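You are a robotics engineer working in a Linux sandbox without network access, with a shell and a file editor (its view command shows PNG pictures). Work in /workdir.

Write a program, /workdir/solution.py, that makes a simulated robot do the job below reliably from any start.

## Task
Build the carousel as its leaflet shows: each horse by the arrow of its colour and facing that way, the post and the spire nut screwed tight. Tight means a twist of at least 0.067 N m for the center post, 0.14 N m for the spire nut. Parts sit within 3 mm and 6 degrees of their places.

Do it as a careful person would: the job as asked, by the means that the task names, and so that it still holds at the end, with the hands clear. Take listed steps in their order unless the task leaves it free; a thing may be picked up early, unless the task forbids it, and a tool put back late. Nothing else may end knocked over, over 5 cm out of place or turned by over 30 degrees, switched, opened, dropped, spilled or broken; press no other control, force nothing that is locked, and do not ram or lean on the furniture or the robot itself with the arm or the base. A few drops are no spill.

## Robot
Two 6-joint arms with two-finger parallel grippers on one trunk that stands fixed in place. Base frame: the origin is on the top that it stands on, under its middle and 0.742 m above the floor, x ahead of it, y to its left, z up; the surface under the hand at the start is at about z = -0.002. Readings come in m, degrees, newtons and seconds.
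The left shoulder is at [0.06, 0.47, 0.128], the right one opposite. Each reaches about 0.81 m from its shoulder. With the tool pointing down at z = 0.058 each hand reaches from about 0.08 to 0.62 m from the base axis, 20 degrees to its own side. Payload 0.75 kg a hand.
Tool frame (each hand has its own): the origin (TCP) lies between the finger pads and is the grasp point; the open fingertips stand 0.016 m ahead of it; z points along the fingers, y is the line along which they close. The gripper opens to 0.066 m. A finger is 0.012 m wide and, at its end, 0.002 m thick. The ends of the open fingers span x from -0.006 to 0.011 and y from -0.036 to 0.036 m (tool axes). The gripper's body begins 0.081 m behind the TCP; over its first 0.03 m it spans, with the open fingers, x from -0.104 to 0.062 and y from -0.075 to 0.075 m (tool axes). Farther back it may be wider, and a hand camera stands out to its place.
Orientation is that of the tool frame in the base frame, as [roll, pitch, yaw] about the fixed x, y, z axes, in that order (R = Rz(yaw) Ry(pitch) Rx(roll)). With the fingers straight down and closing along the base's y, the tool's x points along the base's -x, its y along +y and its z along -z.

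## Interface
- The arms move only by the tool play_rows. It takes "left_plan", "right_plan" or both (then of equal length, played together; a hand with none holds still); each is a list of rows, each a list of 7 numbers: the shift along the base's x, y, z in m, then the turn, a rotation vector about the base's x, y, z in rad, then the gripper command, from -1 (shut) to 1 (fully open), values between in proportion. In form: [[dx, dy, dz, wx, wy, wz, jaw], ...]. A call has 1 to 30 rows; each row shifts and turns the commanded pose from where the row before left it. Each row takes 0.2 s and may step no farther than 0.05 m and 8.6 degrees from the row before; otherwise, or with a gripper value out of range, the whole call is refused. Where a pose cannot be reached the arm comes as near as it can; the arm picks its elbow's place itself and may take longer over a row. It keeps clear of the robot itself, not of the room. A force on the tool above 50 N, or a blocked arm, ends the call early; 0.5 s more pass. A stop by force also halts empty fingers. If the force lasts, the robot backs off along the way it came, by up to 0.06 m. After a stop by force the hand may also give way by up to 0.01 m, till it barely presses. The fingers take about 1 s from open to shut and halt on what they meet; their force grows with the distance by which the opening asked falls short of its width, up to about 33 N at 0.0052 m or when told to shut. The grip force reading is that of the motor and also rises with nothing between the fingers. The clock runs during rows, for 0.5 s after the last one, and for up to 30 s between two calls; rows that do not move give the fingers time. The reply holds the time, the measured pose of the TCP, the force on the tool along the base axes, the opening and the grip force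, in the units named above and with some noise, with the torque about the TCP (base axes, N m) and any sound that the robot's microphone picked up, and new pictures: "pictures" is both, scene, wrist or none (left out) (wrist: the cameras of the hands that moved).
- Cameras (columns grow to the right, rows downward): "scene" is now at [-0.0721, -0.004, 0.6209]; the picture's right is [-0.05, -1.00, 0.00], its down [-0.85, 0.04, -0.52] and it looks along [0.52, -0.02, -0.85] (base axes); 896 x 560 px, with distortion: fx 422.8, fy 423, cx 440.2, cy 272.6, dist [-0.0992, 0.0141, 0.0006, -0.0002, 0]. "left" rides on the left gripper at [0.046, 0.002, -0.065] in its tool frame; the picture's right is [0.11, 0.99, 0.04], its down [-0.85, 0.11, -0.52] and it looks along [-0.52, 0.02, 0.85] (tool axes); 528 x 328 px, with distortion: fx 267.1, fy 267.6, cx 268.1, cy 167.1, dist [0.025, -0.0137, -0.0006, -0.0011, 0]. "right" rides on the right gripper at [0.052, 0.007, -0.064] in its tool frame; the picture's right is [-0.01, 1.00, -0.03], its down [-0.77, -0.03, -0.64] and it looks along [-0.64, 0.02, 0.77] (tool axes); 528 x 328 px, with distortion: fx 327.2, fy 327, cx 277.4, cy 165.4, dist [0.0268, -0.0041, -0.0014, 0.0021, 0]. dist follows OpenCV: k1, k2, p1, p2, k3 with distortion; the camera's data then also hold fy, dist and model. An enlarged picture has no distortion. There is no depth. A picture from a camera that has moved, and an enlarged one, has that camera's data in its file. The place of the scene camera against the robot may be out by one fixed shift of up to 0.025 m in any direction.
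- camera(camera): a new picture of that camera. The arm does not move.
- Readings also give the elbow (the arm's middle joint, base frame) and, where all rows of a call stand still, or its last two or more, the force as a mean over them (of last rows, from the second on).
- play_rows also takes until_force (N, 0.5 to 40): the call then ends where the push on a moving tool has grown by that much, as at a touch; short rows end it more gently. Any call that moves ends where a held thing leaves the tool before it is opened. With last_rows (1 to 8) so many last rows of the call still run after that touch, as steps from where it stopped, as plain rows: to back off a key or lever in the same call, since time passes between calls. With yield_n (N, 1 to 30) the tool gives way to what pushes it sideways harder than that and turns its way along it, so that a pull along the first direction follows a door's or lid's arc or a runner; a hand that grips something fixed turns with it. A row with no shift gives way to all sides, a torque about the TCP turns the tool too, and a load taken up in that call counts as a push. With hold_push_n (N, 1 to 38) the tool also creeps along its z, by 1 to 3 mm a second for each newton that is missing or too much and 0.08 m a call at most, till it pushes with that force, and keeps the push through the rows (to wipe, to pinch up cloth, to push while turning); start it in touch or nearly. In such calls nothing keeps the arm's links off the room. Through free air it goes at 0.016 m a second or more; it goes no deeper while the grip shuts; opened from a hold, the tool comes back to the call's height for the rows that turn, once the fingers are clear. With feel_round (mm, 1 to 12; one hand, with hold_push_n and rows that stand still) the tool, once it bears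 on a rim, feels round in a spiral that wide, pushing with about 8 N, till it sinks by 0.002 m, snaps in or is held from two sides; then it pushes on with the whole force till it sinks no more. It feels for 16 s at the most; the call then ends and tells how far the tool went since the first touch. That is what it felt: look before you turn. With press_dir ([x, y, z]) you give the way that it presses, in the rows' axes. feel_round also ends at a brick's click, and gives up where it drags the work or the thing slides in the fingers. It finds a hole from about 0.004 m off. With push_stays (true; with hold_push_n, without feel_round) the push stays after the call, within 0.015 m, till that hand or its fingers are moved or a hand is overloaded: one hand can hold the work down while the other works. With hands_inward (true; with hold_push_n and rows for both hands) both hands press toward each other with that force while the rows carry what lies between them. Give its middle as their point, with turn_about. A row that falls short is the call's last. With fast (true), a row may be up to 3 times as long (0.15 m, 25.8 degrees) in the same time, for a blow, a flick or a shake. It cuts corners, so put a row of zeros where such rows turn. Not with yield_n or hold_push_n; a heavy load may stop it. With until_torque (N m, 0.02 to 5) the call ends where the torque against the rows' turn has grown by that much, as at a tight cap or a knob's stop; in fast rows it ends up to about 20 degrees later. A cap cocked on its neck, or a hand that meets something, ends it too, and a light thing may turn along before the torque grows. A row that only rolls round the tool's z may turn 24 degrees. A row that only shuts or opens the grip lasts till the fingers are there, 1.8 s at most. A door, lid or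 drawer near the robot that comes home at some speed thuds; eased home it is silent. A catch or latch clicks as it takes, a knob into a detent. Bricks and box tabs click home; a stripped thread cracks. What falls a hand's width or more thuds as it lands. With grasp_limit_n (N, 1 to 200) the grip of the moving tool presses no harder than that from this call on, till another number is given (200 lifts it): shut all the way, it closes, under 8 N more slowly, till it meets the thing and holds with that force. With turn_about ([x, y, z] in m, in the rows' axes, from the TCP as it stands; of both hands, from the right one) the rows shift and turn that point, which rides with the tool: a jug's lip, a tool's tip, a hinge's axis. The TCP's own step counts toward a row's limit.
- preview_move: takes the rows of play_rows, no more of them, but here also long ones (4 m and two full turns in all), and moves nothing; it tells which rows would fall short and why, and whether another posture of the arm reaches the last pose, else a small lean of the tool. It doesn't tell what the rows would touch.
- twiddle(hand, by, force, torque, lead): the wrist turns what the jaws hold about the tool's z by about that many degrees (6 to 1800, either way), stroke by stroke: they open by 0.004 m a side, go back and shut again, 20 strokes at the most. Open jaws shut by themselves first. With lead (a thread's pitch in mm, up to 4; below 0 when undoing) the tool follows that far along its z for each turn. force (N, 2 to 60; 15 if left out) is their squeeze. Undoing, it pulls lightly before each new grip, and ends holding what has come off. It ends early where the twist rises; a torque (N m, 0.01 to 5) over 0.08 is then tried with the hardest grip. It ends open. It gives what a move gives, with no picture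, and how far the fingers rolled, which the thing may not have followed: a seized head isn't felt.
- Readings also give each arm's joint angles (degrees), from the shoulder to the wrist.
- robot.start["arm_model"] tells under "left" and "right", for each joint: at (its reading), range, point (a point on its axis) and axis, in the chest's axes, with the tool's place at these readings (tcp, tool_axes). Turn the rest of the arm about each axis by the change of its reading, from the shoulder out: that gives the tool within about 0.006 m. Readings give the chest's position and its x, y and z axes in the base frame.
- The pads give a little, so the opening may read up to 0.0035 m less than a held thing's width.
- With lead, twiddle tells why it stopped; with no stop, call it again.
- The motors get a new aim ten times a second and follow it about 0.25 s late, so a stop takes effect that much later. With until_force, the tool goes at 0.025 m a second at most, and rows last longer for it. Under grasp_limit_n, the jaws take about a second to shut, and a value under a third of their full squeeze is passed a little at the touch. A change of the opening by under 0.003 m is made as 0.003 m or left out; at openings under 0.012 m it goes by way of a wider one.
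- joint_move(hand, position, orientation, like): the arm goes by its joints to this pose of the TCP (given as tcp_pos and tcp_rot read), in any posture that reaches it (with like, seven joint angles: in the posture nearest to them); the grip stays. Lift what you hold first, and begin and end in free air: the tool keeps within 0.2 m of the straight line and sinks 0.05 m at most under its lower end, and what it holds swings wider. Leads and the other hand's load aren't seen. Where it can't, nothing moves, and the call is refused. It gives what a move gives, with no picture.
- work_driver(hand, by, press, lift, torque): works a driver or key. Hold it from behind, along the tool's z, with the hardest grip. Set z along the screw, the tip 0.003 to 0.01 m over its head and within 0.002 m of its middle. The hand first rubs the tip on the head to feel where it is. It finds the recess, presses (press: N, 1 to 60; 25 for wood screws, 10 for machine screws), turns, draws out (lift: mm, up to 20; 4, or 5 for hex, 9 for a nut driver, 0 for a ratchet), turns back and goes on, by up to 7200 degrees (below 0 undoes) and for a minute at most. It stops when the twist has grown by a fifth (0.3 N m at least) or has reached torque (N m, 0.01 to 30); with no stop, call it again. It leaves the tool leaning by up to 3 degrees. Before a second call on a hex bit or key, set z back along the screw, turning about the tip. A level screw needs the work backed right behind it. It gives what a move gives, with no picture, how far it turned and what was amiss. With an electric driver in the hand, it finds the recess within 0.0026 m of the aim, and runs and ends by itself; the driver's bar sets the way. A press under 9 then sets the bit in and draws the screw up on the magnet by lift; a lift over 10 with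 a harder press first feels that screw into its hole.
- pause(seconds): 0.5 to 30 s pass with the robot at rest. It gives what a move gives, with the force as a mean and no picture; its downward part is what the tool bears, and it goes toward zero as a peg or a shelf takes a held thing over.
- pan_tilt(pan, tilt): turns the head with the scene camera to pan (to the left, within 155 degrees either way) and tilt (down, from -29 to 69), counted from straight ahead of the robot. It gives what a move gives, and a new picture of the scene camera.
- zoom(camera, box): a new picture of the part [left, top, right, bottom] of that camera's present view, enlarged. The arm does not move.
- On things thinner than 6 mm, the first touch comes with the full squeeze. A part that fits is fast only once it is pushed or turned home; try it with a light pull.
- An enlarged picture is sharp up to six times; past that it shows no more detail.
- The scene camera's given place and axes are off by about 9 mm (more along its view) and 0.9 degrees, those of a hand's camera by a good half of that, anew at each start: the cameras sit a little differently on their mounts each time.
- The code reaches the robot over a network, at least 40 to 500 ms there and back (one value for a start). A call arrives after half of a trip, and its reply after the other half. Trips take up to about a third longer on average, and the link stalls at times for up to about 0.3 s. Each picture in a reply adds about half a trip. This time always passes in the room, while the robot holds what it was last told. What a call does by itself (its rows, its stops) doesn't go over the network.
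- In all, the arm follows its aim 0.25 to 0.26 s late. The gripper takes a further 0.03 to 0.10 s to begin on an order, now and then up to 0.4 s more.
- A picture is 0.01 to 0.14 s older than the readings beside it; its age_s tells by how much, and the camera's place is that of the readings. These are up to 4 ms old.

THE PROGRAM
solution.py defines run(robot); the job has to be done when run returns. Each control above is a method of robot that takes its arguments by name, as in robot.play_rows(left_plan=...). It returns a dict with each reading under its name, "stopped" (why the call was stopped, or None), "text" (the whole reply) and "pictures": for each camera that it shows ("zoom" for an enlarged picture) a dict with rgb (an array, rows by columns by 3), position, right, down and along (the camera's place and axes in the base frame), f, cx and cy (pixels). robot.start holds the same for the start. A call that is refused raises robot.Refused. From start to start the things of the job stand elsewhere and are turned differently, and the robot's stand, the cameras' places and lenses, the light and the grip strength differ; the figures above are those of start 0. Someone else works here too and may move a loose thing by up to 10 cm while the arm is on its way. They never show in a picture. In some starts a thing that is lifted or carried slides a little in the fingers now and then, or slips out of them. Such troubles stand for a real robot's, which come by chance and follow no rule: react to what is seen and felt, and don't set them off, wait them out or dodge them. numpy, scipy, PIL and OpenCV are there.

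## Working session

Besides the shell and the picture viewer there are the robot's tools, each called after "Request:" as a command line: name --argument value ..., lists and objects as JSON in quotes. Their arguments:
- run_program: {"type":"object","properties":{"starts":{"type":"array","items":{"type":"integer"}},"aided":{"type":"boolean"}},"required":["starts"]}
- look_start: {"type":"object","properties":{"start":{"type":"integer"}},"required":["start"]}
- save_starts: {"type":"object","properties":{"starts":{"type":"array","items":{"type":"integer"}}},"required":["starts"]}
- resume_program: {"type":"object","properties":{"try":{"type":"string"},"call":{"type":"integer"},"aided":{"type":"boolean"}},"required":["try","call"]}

Start 0 reads:
time_s: 0.0
left_tcp_pos: [0.3245, 0.1426, 0.2331]
left_tcp_rot: [179.3, -0.5, 179.9]
left_force: [1.2, 0.2, 1.4]
left_torque: [0.02, -0.01, 0.0]
left_finger_gap: 0.0659
left_finger_force: 0.0
left_joint angles: [51.1, 12.9, 0.0, 72.2, 0.0, 95.8, 51.0]
left_elbow: [0.1389, 0.3732, 0.4068]
right_tcp_pos: [0.3271, -0.1371, 0.2339]
right_tcp_rot: [-179.5, -0.4, -179.9]
right_force: [-0.5, 0.6, -0.1]
right_torque: [0.01, 0.04, -0.04]
right_finger_gap: 0.0659
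right_finger_force: 0.0
right_joint angles: [51.3, 14.0, 0.0, 70.4, 0.0, 96.2, 51.2]
right_elbow: [0.142, -0.3678, 0.4051]
chest position: [0.0001, -0.0001, 0.1281]
chest axes: [[1.0, 0.0, 0.0], [0.0, 1.0, 0.0], [0.0, 0.0, 1.0]]
head pan, tilt: [-2.6, 58.6]
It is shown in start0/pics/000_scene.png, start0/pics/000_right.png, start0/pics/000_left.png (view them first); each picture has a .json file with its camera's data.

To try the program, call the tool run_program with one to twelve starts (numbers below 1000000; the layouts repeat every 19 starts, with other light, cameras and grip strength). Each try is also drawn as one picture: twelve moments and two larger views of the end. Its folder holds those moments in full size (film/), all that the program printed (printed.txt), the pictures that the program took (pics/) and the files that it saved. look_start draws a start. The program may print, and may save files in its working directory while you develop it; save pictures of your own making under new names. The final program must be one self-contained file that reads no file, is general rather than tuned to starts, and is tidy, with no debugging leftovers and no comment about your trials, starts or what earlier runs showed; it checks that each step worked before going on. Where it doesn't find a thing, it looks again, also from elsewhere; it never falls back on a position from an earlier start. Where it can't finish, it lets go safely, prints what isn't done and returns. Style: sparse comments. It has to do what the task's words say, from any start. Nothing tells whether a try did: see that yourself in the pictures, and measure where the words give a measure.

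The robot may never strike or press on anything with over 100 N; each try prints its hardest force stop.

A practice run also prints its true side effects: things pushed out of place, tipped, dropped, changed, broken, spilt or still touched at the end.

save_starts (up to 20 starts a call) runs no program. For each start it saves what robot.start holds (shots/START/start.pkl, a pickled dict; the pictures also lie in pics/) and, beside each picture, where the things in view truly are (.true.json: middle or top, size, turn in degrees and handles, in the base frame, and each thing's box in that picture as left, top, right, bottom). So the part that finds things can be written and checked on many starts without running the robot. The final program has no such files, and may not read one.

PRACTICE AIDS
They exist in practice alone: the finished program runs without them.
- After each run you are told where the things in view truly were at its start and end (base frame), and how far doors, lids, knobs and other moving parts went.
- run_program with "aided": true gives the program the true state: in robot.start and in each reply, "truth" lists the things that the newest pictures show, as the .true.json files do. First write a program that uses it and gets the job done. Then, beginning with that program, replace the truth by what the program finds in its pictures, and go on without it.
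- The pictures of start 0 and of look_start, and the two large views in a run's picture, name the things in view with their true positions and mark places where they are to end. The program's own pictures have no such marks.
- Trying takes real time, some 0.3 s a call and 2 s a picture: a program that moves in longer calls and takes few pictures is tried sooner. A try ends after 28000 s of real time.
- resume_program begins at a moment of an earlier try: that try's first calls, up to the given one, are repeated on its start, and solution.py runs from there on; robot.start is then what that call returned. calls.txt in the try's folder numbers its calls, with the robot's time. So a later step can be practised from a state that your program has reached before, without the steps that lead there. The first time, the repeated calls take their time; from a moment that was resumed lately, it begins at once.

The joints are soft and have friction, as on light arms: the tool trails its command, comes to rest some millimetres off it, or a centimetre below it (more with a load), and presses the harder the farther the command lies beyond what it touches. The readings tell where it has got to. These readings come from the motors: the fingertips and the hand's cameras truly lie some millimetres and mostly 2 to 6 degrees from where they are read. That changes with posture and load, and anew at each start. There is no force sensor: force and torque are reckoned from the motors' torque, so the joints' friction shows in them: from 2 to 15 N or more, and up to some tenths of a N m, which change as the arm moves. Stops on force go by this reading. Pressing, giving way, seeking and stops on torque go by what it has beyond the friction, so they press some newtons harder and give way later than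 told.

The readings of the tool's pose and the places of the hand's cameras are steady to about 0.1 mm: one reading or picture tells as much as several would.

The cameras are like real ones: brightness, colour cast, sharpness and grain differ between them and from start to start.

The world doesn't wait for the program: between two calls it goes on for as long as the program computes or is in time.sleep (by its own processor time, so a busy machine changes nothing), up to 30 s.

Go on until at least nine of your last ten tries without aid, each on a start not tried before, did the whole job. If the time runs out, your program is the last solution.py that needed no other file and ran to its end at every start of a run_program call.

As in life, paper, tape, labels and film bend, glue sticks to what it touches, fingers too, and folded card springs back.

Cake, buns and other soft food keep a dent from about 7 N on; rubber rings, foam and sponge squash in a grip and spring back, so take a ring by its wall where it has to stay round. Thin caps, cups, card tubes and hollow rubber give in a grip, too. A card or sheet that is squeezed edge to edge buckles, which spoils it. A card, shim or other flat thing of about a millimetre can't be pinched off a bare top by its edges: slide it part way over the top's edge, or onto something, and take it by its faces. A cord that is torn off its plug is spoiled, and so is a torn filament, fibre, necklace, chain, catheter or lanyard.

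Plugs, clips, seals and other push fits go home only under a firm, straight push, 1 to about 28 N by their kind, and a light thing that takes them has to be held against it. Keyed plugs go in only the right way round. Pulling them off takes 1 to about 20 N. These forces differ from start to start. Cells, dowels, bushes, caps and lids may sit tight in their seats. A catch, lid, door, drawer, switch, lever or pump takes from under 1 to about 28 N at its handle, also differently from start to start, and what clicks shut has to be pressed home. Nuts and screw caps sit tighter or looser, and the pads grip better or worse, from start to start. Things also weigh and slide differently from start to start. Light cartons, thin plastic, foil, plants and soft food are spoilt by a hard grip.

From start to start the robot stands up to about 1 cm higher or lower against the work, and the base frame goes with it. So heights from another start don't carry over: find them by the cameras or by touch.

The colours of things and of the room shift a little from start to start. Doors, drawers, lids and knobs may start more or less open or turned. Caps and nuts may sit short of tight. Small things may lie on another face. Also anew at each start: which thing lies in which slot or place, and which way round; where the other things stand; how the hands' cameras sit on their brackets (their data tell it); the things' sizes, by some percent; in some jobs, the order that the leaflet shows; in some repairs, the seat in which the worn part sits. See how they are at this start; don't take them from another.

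```bash
cd /workdir; ls -laR . | head -50; cat start0/pics/*.json; nproc; free -g; python3 -c "import cv2, scipy, numpy; print(cv2.__version__, scipy.__version__, numpy.__version__)"
```

```text
.:
total 16
drwxr-xr-x  4 agent agent 4096 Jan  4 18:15 .
drwxr-xr-x 22 root  root  4096 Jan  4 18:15 ..
drwxr-xr-x  2 agent agent 4096 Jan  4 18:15 pics
drwxr-xr-x  3 agent agent 4096 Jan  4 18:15 start0

./pics:
total 8
drwxr-xr-x 2 agent agent 4096 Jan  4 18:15 .
drwxr-xr-x 4 agent agent 4096 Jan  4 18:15 ..

./start0:
total 12
drwxr-xr-x 3 agent agent 4096 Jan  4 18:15 .
drwxr-xr-x 4 agent agent 4096 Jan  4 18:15 ..
drwxr-xr-x 2 agent agent 4096 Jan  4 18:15 pics

./start0/pics:
total 1260
drwxr-xr-x 2 agent agent   4096 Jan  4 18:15 .
drwxr-xr-x 3 agent agent   4096 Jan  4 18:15 ..
-rw-r--r-- 1 agent agent    277 Jan  1  1970 000_left.json
-rw-r--r-- 1 agent agent 248776 Jan  1  1970 000_left.png
-rw-r--r-- 1 agent agent    278 Jan  1  1970 000_right.json
-rw-r--r-- 1 agent agent 247760 Jan  1  1970 000_right.png
-rw-r--r-- 1 agent agent    277 Jan  1  1970 000_scene.json
-rw-r--r-- 1 agent agent 767152 Jan  1  1970 000_scene.png
{"position": [0.2802, 0.143, 0.2985], "right": [-0.1039, 0.9943, -0.0269], "down": [0.8519, 0.1029, 0.5136], "along": [0.5134, 0.0303, -0.8576], "f": 267.1, "cx": 268.1, "cy": 167.1, "fy": 267.6, "dist": [0.025, -0.0137, -0.0006, -0.0011, 0], "model": "radial", "age_s": 0.034}{"position": [0.2749, -0.1313, 0.2984], "right": [0.0107, 0.9996, 0.0259], "down": [0.7756, -0.0245, 0.6308], "along": [0.6312, 0.0134, -0.7755], "f": 327.2, "cx": 277.4, "cy": 165.4, "fy": 327.0, "dist": [0.0268, -0.0041, -0.0014, 0.0021, 0], "model": "radial", "age_s": 0.027}{"position": [-0.0721, -0.004, 0.6209], "right": [-0.0456, -0.999, 0.0], "down": [-0.8527, 0.0389, -0.521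], "along": [0.5205, -0.0237, -0.8536], "f": 422.8, "cx": 440.2, "cy": 272.6, "fy": 423.0, "dist": [-0.0992, 0.0141, 0.0006, -0.0002, 0], "model": "radial", "age_s": 0.044}2
               total        used        free      shared  buff/cache   available
Mem:               3           0           3           0           0           3
Swap:              0           0           0
4.12.0 1.16.1 2.3.5
```

View /workdir/start0/pics/000_scene.png

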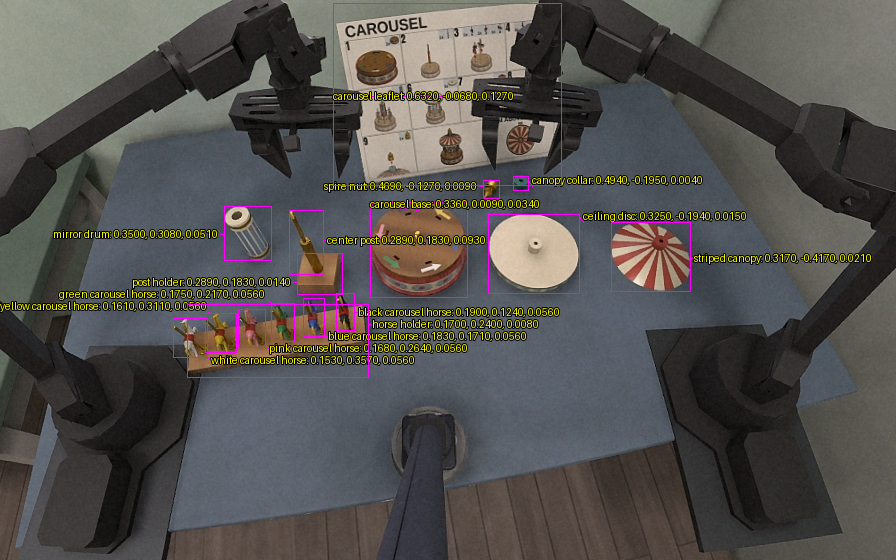

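View /workdir/start0/pics/000_right.png

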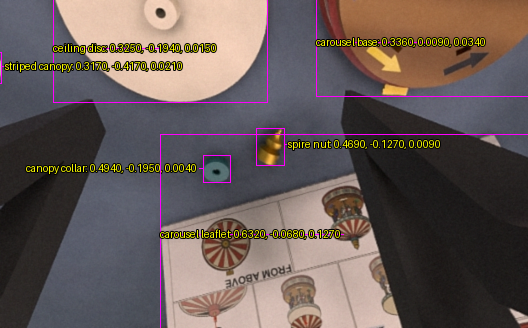

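View /workdir/start0/pics/000_left.png

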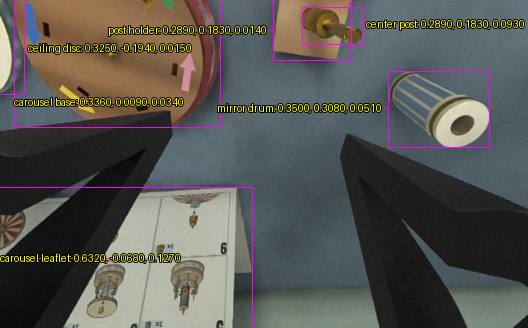

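Request:
save_starts --starts '[0,1,2,3,4,5,6,7,8,9,10,11,12,13,14,15,16,17,18]'

```text
shots/0: start.pkl, pics/000_scene.true.json, pics/000_right.true.json, pics/000_left.true.json
shots/1: start.pkl, pics/000_scene.true.json, pics/000_right.true.json, pics/000_left.true.json
shots/2: start.pkl, pics/000_scene.true.json, pics/000_right.true.json, pics/000_left.true.json
shots/3: start.pkl, pics/000_scene.true.json, pics/000_right.true.json, pics/000_left.true.json
shots/4: start.pkl, pics/000_scene.true.json, pics/000_right.true.json, pics/000_left.true.json
shots/5: start.pkl, pics/000_scene.true.json, pics/000_right.true.json, pics/000_left.true.json
shots/6: start.pkl, pics/000_scene.true.json, pics/000_right.true.json, pics/000_left.true.json
shots/7: start.pkl, pics/000_scene.true.json, pics/000_right.true.json, pics/000_left.true.json
shots/8: start.pkl, pics/000_scene.true.json, pics/000_right.true.json, pics/000_left.true.json
shots/9: start.pkl, pics/000_scene.true.json, pics/000_right.true.json, pics/000_left.true.json
shots/10: start.pkl, pics/000_scene.true.json, pics/000_right.true.json, pics/000_left.true.json
shots/11: start.pkl, pics/000_scene.true.json, pics/000_right.true.json, pics/000_left.true.json
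shots/12: start.pkl, pics/000_scene.true.json, pics/000_right.true.json, pics/000_left.true.json
shots/13: start.pkl, pics/000_scene.true.json, pics/000_right.true.json, pics/000_left.true.json
shots/14: start.pkl, pics/000_scene.true.json, pics/000_right.true.json, pics/000_left.true.json
shots/15: start.pkl, pics/000_scene.true.json, pics/000_right.true.json, pics/000_left.true.json
shots/16: start.pkl, pics/000_scene.true.json, pics/000_right.true.json, pics/000_left.true.json
shots/17: start.pkl, pics/000_scene.true.json, pics/000_right.true.json, pics/000_left.true.json
shots/18: start.pkl, pics/000_scene.true.json, pics/000_right.true.json, pics/000_left.true.json
```

```bash
cd /workdir; ls -R shots | head -30; cat shots/0/pics/*scene*.true.json; python3 -c "
import pickle
d=pickle.load(open('shots/0/start.pkl','rb'))
for k,v in d.items():
    if k!='pictures': print(k,v)
print({k:{kk:(vv if kk!='rgb' else vv.shape) for kk,vv in v.items()} for k,v in d['pictures'].items()})
"; pip list 2>/dev/null
```

```text
shots:
0
1
10
11
12
13
14
15
16
17
18
2
3
4
5
6
7
8
9

shots/0:
pics
start.pkl

shots/0/pics:
000_left.json
000_left.png
000_left.true.json
000_right.json
{"time_s": 0.0, "things": [{"name": "carousel base", "centre": [0.336, 0.009, 0.034], "size": [0.164, 0.18, 0.072], "yaw": -102.0, "tilt": 0, "foot_top_z": [-0.002, 0.071], "box": [370, 202, 467, 297]}, {"name": "white carousel horse", "centre": [0.153, 0.357, 0.056], "size": [0.056, 0.014, 0.1], "yaw": 9.0, "tilt": 0, "foot_top_z": [0.007, 0.106], "box": [173, 318, 207, 357]}, {"name": "blue carousel horse", "centre": [0.183, 0.171, 0.056], "size": [0.056, 0.014, 0.1], "yaw": 9.0, "tilt": 0, "foot_top_z": [0.007, 0.106], "box": [303, 298, 324, 336]}, {"name": "yellow carousel horse", "centre": [0.161, 0.311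, 0.056], "size": [0.056, 0.014, 0.1], "yaw": 9.0, "tilt": 0, "foot_top_z": [0.007, 0.106], "box": [205, 313, 236, 352]}, {"name": "black carousel horse", "centre": [0.19, 0.124, 0.056], "size": [0.056, 0.014, 0.1], "yaw": 9.0, "tilt": 0, "foot_top_z": [0.007, 0.106], "box": [336, 293, 354, 330]}, {"name": "pink carousel horse", "centre": [0.168, 0.264, 0.056], "size": [0.056, 0.014, 0.1], "yaw": 9.0, "tilt": 0, "foot_top_z": [0.007, 0.106], "box": [238, 309, 265, 347]}, {"name": "green carousel horse", "centre": [0.175, 0.217, 0.056], "size": [0.056, 0.014, 0.1], "yaw": 9.0, "tilt": 0, "foot_top_z": [0.007, 0.106], "box": [271, 303, 294, 341]}, {"name": "mirror drum", "centre": [0.35, 0.308, 0.051], "size": [0.04, 0.04, 0.106], "yaw": -136.0, "tilt": 0, "foot_top_z": [-0.002, 0.104], "box": [224, 206, 271, 260]}, {"name": "ceiling disc", "centre": [0.325, -0.194, 0.015], "size": [0.159, 0.159, 0.035], "yaw": -78.0, "tilt": 0, "foot_top_z": [-0.002, 0.033], "box": [488, 214, 579, 293]}, {"name": "striped canopy", "centre": [0.317, -0.417, 0.021], "size": [0.149, 0.149, 0.045], "yaw": 33.0, "tilt": 0, "foot_top_z": [-0.002, 0.043], "box": [611, 222, 690, 291]}, {"name": "canopy collar", "centre": [0.494, -0.195, 0.004], "size": [0.031, 0.031, 0.013], "yaw": 9.0, "tilt": 0, "foot_top_z": [-0.002, 0.011], "box": [513, 176, 528, 190]}, {"name": "center post", "centre": [0.289, 0.183, 0.093], "size": [0.017, 0.017, 0.177], "yaw": 150.0, "tilt": 0, "foot_top_z": [0.004, 0.182], "box": [289, 210, 323, 274]}, {"name": "spire nut", "centre": [0.469, -0.127, 0.009], "size": [0.024, 0.024, 0.038], "yaw": 145.0, "tilt": 99, "foot_top_z": [-0.006, 0.024], "box": [483, 180, 499, 198]}, {"name": "post holder", "centre": [0.289, 0.183, 0.014], "size": [0.063, 0.063, 0.031], "yaw": -92.0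, "tilt": 0, "foot_top_z": [-0.002, 0.03], "box": [297, 253, 342, 294]}, {"name": "horse holder", "centre": [0.17, 0.24, 0.008], "size": [0.283, 0.063, 0.019], "yaw": -81.0, "tilt": 0, "foot_top_z": [-0.002, 0.017], "box": [187, 304, 368, 377]}, {"name": "carousel leaflet", "centre": [0.632, -0.068, 0.127], "size": [0.409, 0.188, 0.258], "yaw": -80.0, "tilt": 0, "foot_top_z": [-0.002, 0.257], "box": [333, 3, 561, 185]}]}stopped None
text time_s: 0.0
left_tcp_pos: [0.3245, 0.1426, 0.2331]
left_tcp_rot: [179.3, -0.5, 179.9]
left_force: [1.2, 0.2, 1.4]
left_torque: [0.02, -0.01, 0.0]
left_finger_gap: 0.0659
left_finger_force: 0.0
left_joint angles: [51.1, 12.9, 0.0, 72.2, 0.0, 95.8, 51.0]
left_elbow: [0.1389, 0.3732, 0.4068]
right_tcp_pos: [0.3271, -0.1371, 0.2339]
right_tcp_rot: [-179.5, -0.4, -179.9]
right_force: [-0.5, 0.6, -0.1]
right_torque: [0.01, 0.04, -0.04]
right_finger_gap: 0.0659
right_finger_force: 0.0
right_joint angles: [51.3, 14.0, 0.0, 70.4, 0.0, 96.2, 51.2]
right_elbow: [0.142, -0.3678, 0.4051]
chest position: [0.0001, -0.0001, 0.1281]
chest axes: [[1.0, 0.0, 0.0], [0.0, 1.0, 0.0], [0.0, 0.0, 1.0]]
head pan, tilt: [-2.6, 58.6]
time_s 0.0
left_tcp_pos [0.3245, 0.1426, 0.2331]
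left_tcp_rot [179.3, -0.5, 179.9]
left_force [1.2, 0.2, 1.4]
left_torque [0.02, -0.01, 0.0]
left_finger_gap 0.0659
left_finger_force 0.0
left_joint angles [51.1, 12.9, 0.0, 72.2, 0.0, 95.8, 51.0]
left_elbow [0.1389, 0.3732, 0.4068]
right_tcp_pos [0.3271, -0.1371, 0.2339]
right_tcp_rot [-179.5, -0.4, -179.9]
right_force [-0.5, 0.6, -0.1]
right_torque [0.01, 0.04, -0.04]
right_finger_gap 0.0659
right_finger_force 0.0
right_joint angles [51.3, 14.0, 0.0, 70.4, 0.0, 96.2, 51.2]
right_elbow [0.142, -0.3678, 0.4051]
chest position [0.0001, -0.0001, 0.1281]
chest axes [[1.0, 0.0, 0.0], [0.0, 1.0, 0.0], [0.0, 0.0, 1.0]]
head pan, tilt [-2.6, 58.6]
arm_model {'left': {'at': [51.09, 12.9, 0.0, 72.19, 0.02, 95.79, 50.97], 'range': [[-175.0, 175.0], [-104.0, 70.0], [0.0, 0.0], [2.0, 178.0], [-175.0, 175.0], [-105.0, 126.0], [-175.0, 175.0]], 'point': [[0.06, 0.47, -0.048], [0.06, 0.47, 0.0], [0.06, 0.47, 0.0], [0.1385, 0.3727, 0.2792], [0.2637, 0.2177, 0.2963], [0.3263, 0.1402, 0.3049], [0.3252, 0.1414, 0.2001]], 'axis': [[0.0, 0.0, -1.0], [0.7781, 0.6281, 0.0], [0.0, 0.0, 0.0], [0.7781, 0.6281, 0.0], [-0.6258, 0.7752, -0.0856], [0.7781, 0.6281, -0.0003], [0.0099, -0.0117, 0.9999]], 'slides': [False, False, False, False, False, False, False], 'tcp': [0.3244, 0.1425, 0.1051], 'tool_axes': [[-1.0, 0.0012, 0.0091], [0.0013, 0.9999, 0.0117], [-0.0091, 0.0117, -0.9999]]}, 'right': {'at': [51.26, 14.01, 0.0, 70.44, 0.03, 96.2, 51.16], 'range': [[-175.0, 175.0], [-104.0, 70.0], [0.0, 0.0], [2.0, 178.0], [-175.0, 175.0], [-105.0, 126.0], [-175.0, 175.0]], 'point': [[0.06, -0.47, -0.048], [0.06, -0.47, 0.0], [0.06, -0.47, 0.0], [0.1416, -0.3683, 0.2767], [0.2662, -0.213, 0.296], [0.3284, -0.1354, 0.3057], [0.3277, -0.1363, 0.201]], 'axis': [[0.0, 0.0, 1.0], [-0.78, 0.6258, 0.0], [0.0, 0.0, 0.0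], [-0.78, 0.6258, 0.0], [0.6228, 0.7764, 0.0967], [-0.7801, 0.6257, 0.0006], [-0.0076, -0.0085, -0.9999]], 'slides': [False, False, False, False, False, False, False], 'tcp': [0.327, -0.1371, 0.106], 'tool_axes': [[-1.0, -0.001, 0.0068], [-0.001, 1.0, -0.0085], [-0.0068, -0.0085, -0.9999]]}}
{'scene': {'position': array([-0.0721, -0.004 ,  0.6209]), 'right': array([-0.0456, -0.999 ,  0.    ]), 'down': array([-0.8527,  0.0389, -0.521 ]), 'along': array([ 0.5205, -0.0237, -0.8536]), 'f': 422.8, 'cx': 440.2, 'cy': 272.6, 'fy': 423.0, 'dist': array([-0.0992,  0.0141,  0.0006, -0.0002,  0.    ]), 'model': 'radial', 'age_s': 0.044, 'rgb': (560, 896, 3)}, 'right': {'position': array([ 0.2749, -0.1313,  0.2984]), 'right': array([0.0107, 0.9996, 0.0259]), 'down': array([ 0.7756, -0.0245,  0.6308]), 'along': array([ 0.6312,  0.0134, -0.7755]), 'f': 327.2, 'cx': 277.4, 'cy': 165.4, 'fy': 327.0, 'dist': array([ 0.0268, -0.0041, -0.0014,  0.0021,  0.    ]), 'model': 'radial', 'age_s': 0.027, 'rgb': (328, 528, 3)}, 'left': {'position': array([0.2802, 0.143 , 0.2985]), 'right': array([-0.1039,  0.9943, -0.0269]), 'down': array([0.8519, 0.1029, 0.5136]), 'along': array([ 0.5134,  0.0303, -0.8576]), 'f': 267.1, 'cx': 268.1, 'cy': 167.1, 'fy': 267.6, 'dist': array([ 0.025 , -0.0137, -0.0006, -0.0011,  0.    ]), 'model': 'radial', 'age_s': 0.034, 'rgb': (328, 528, 3)}}
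```

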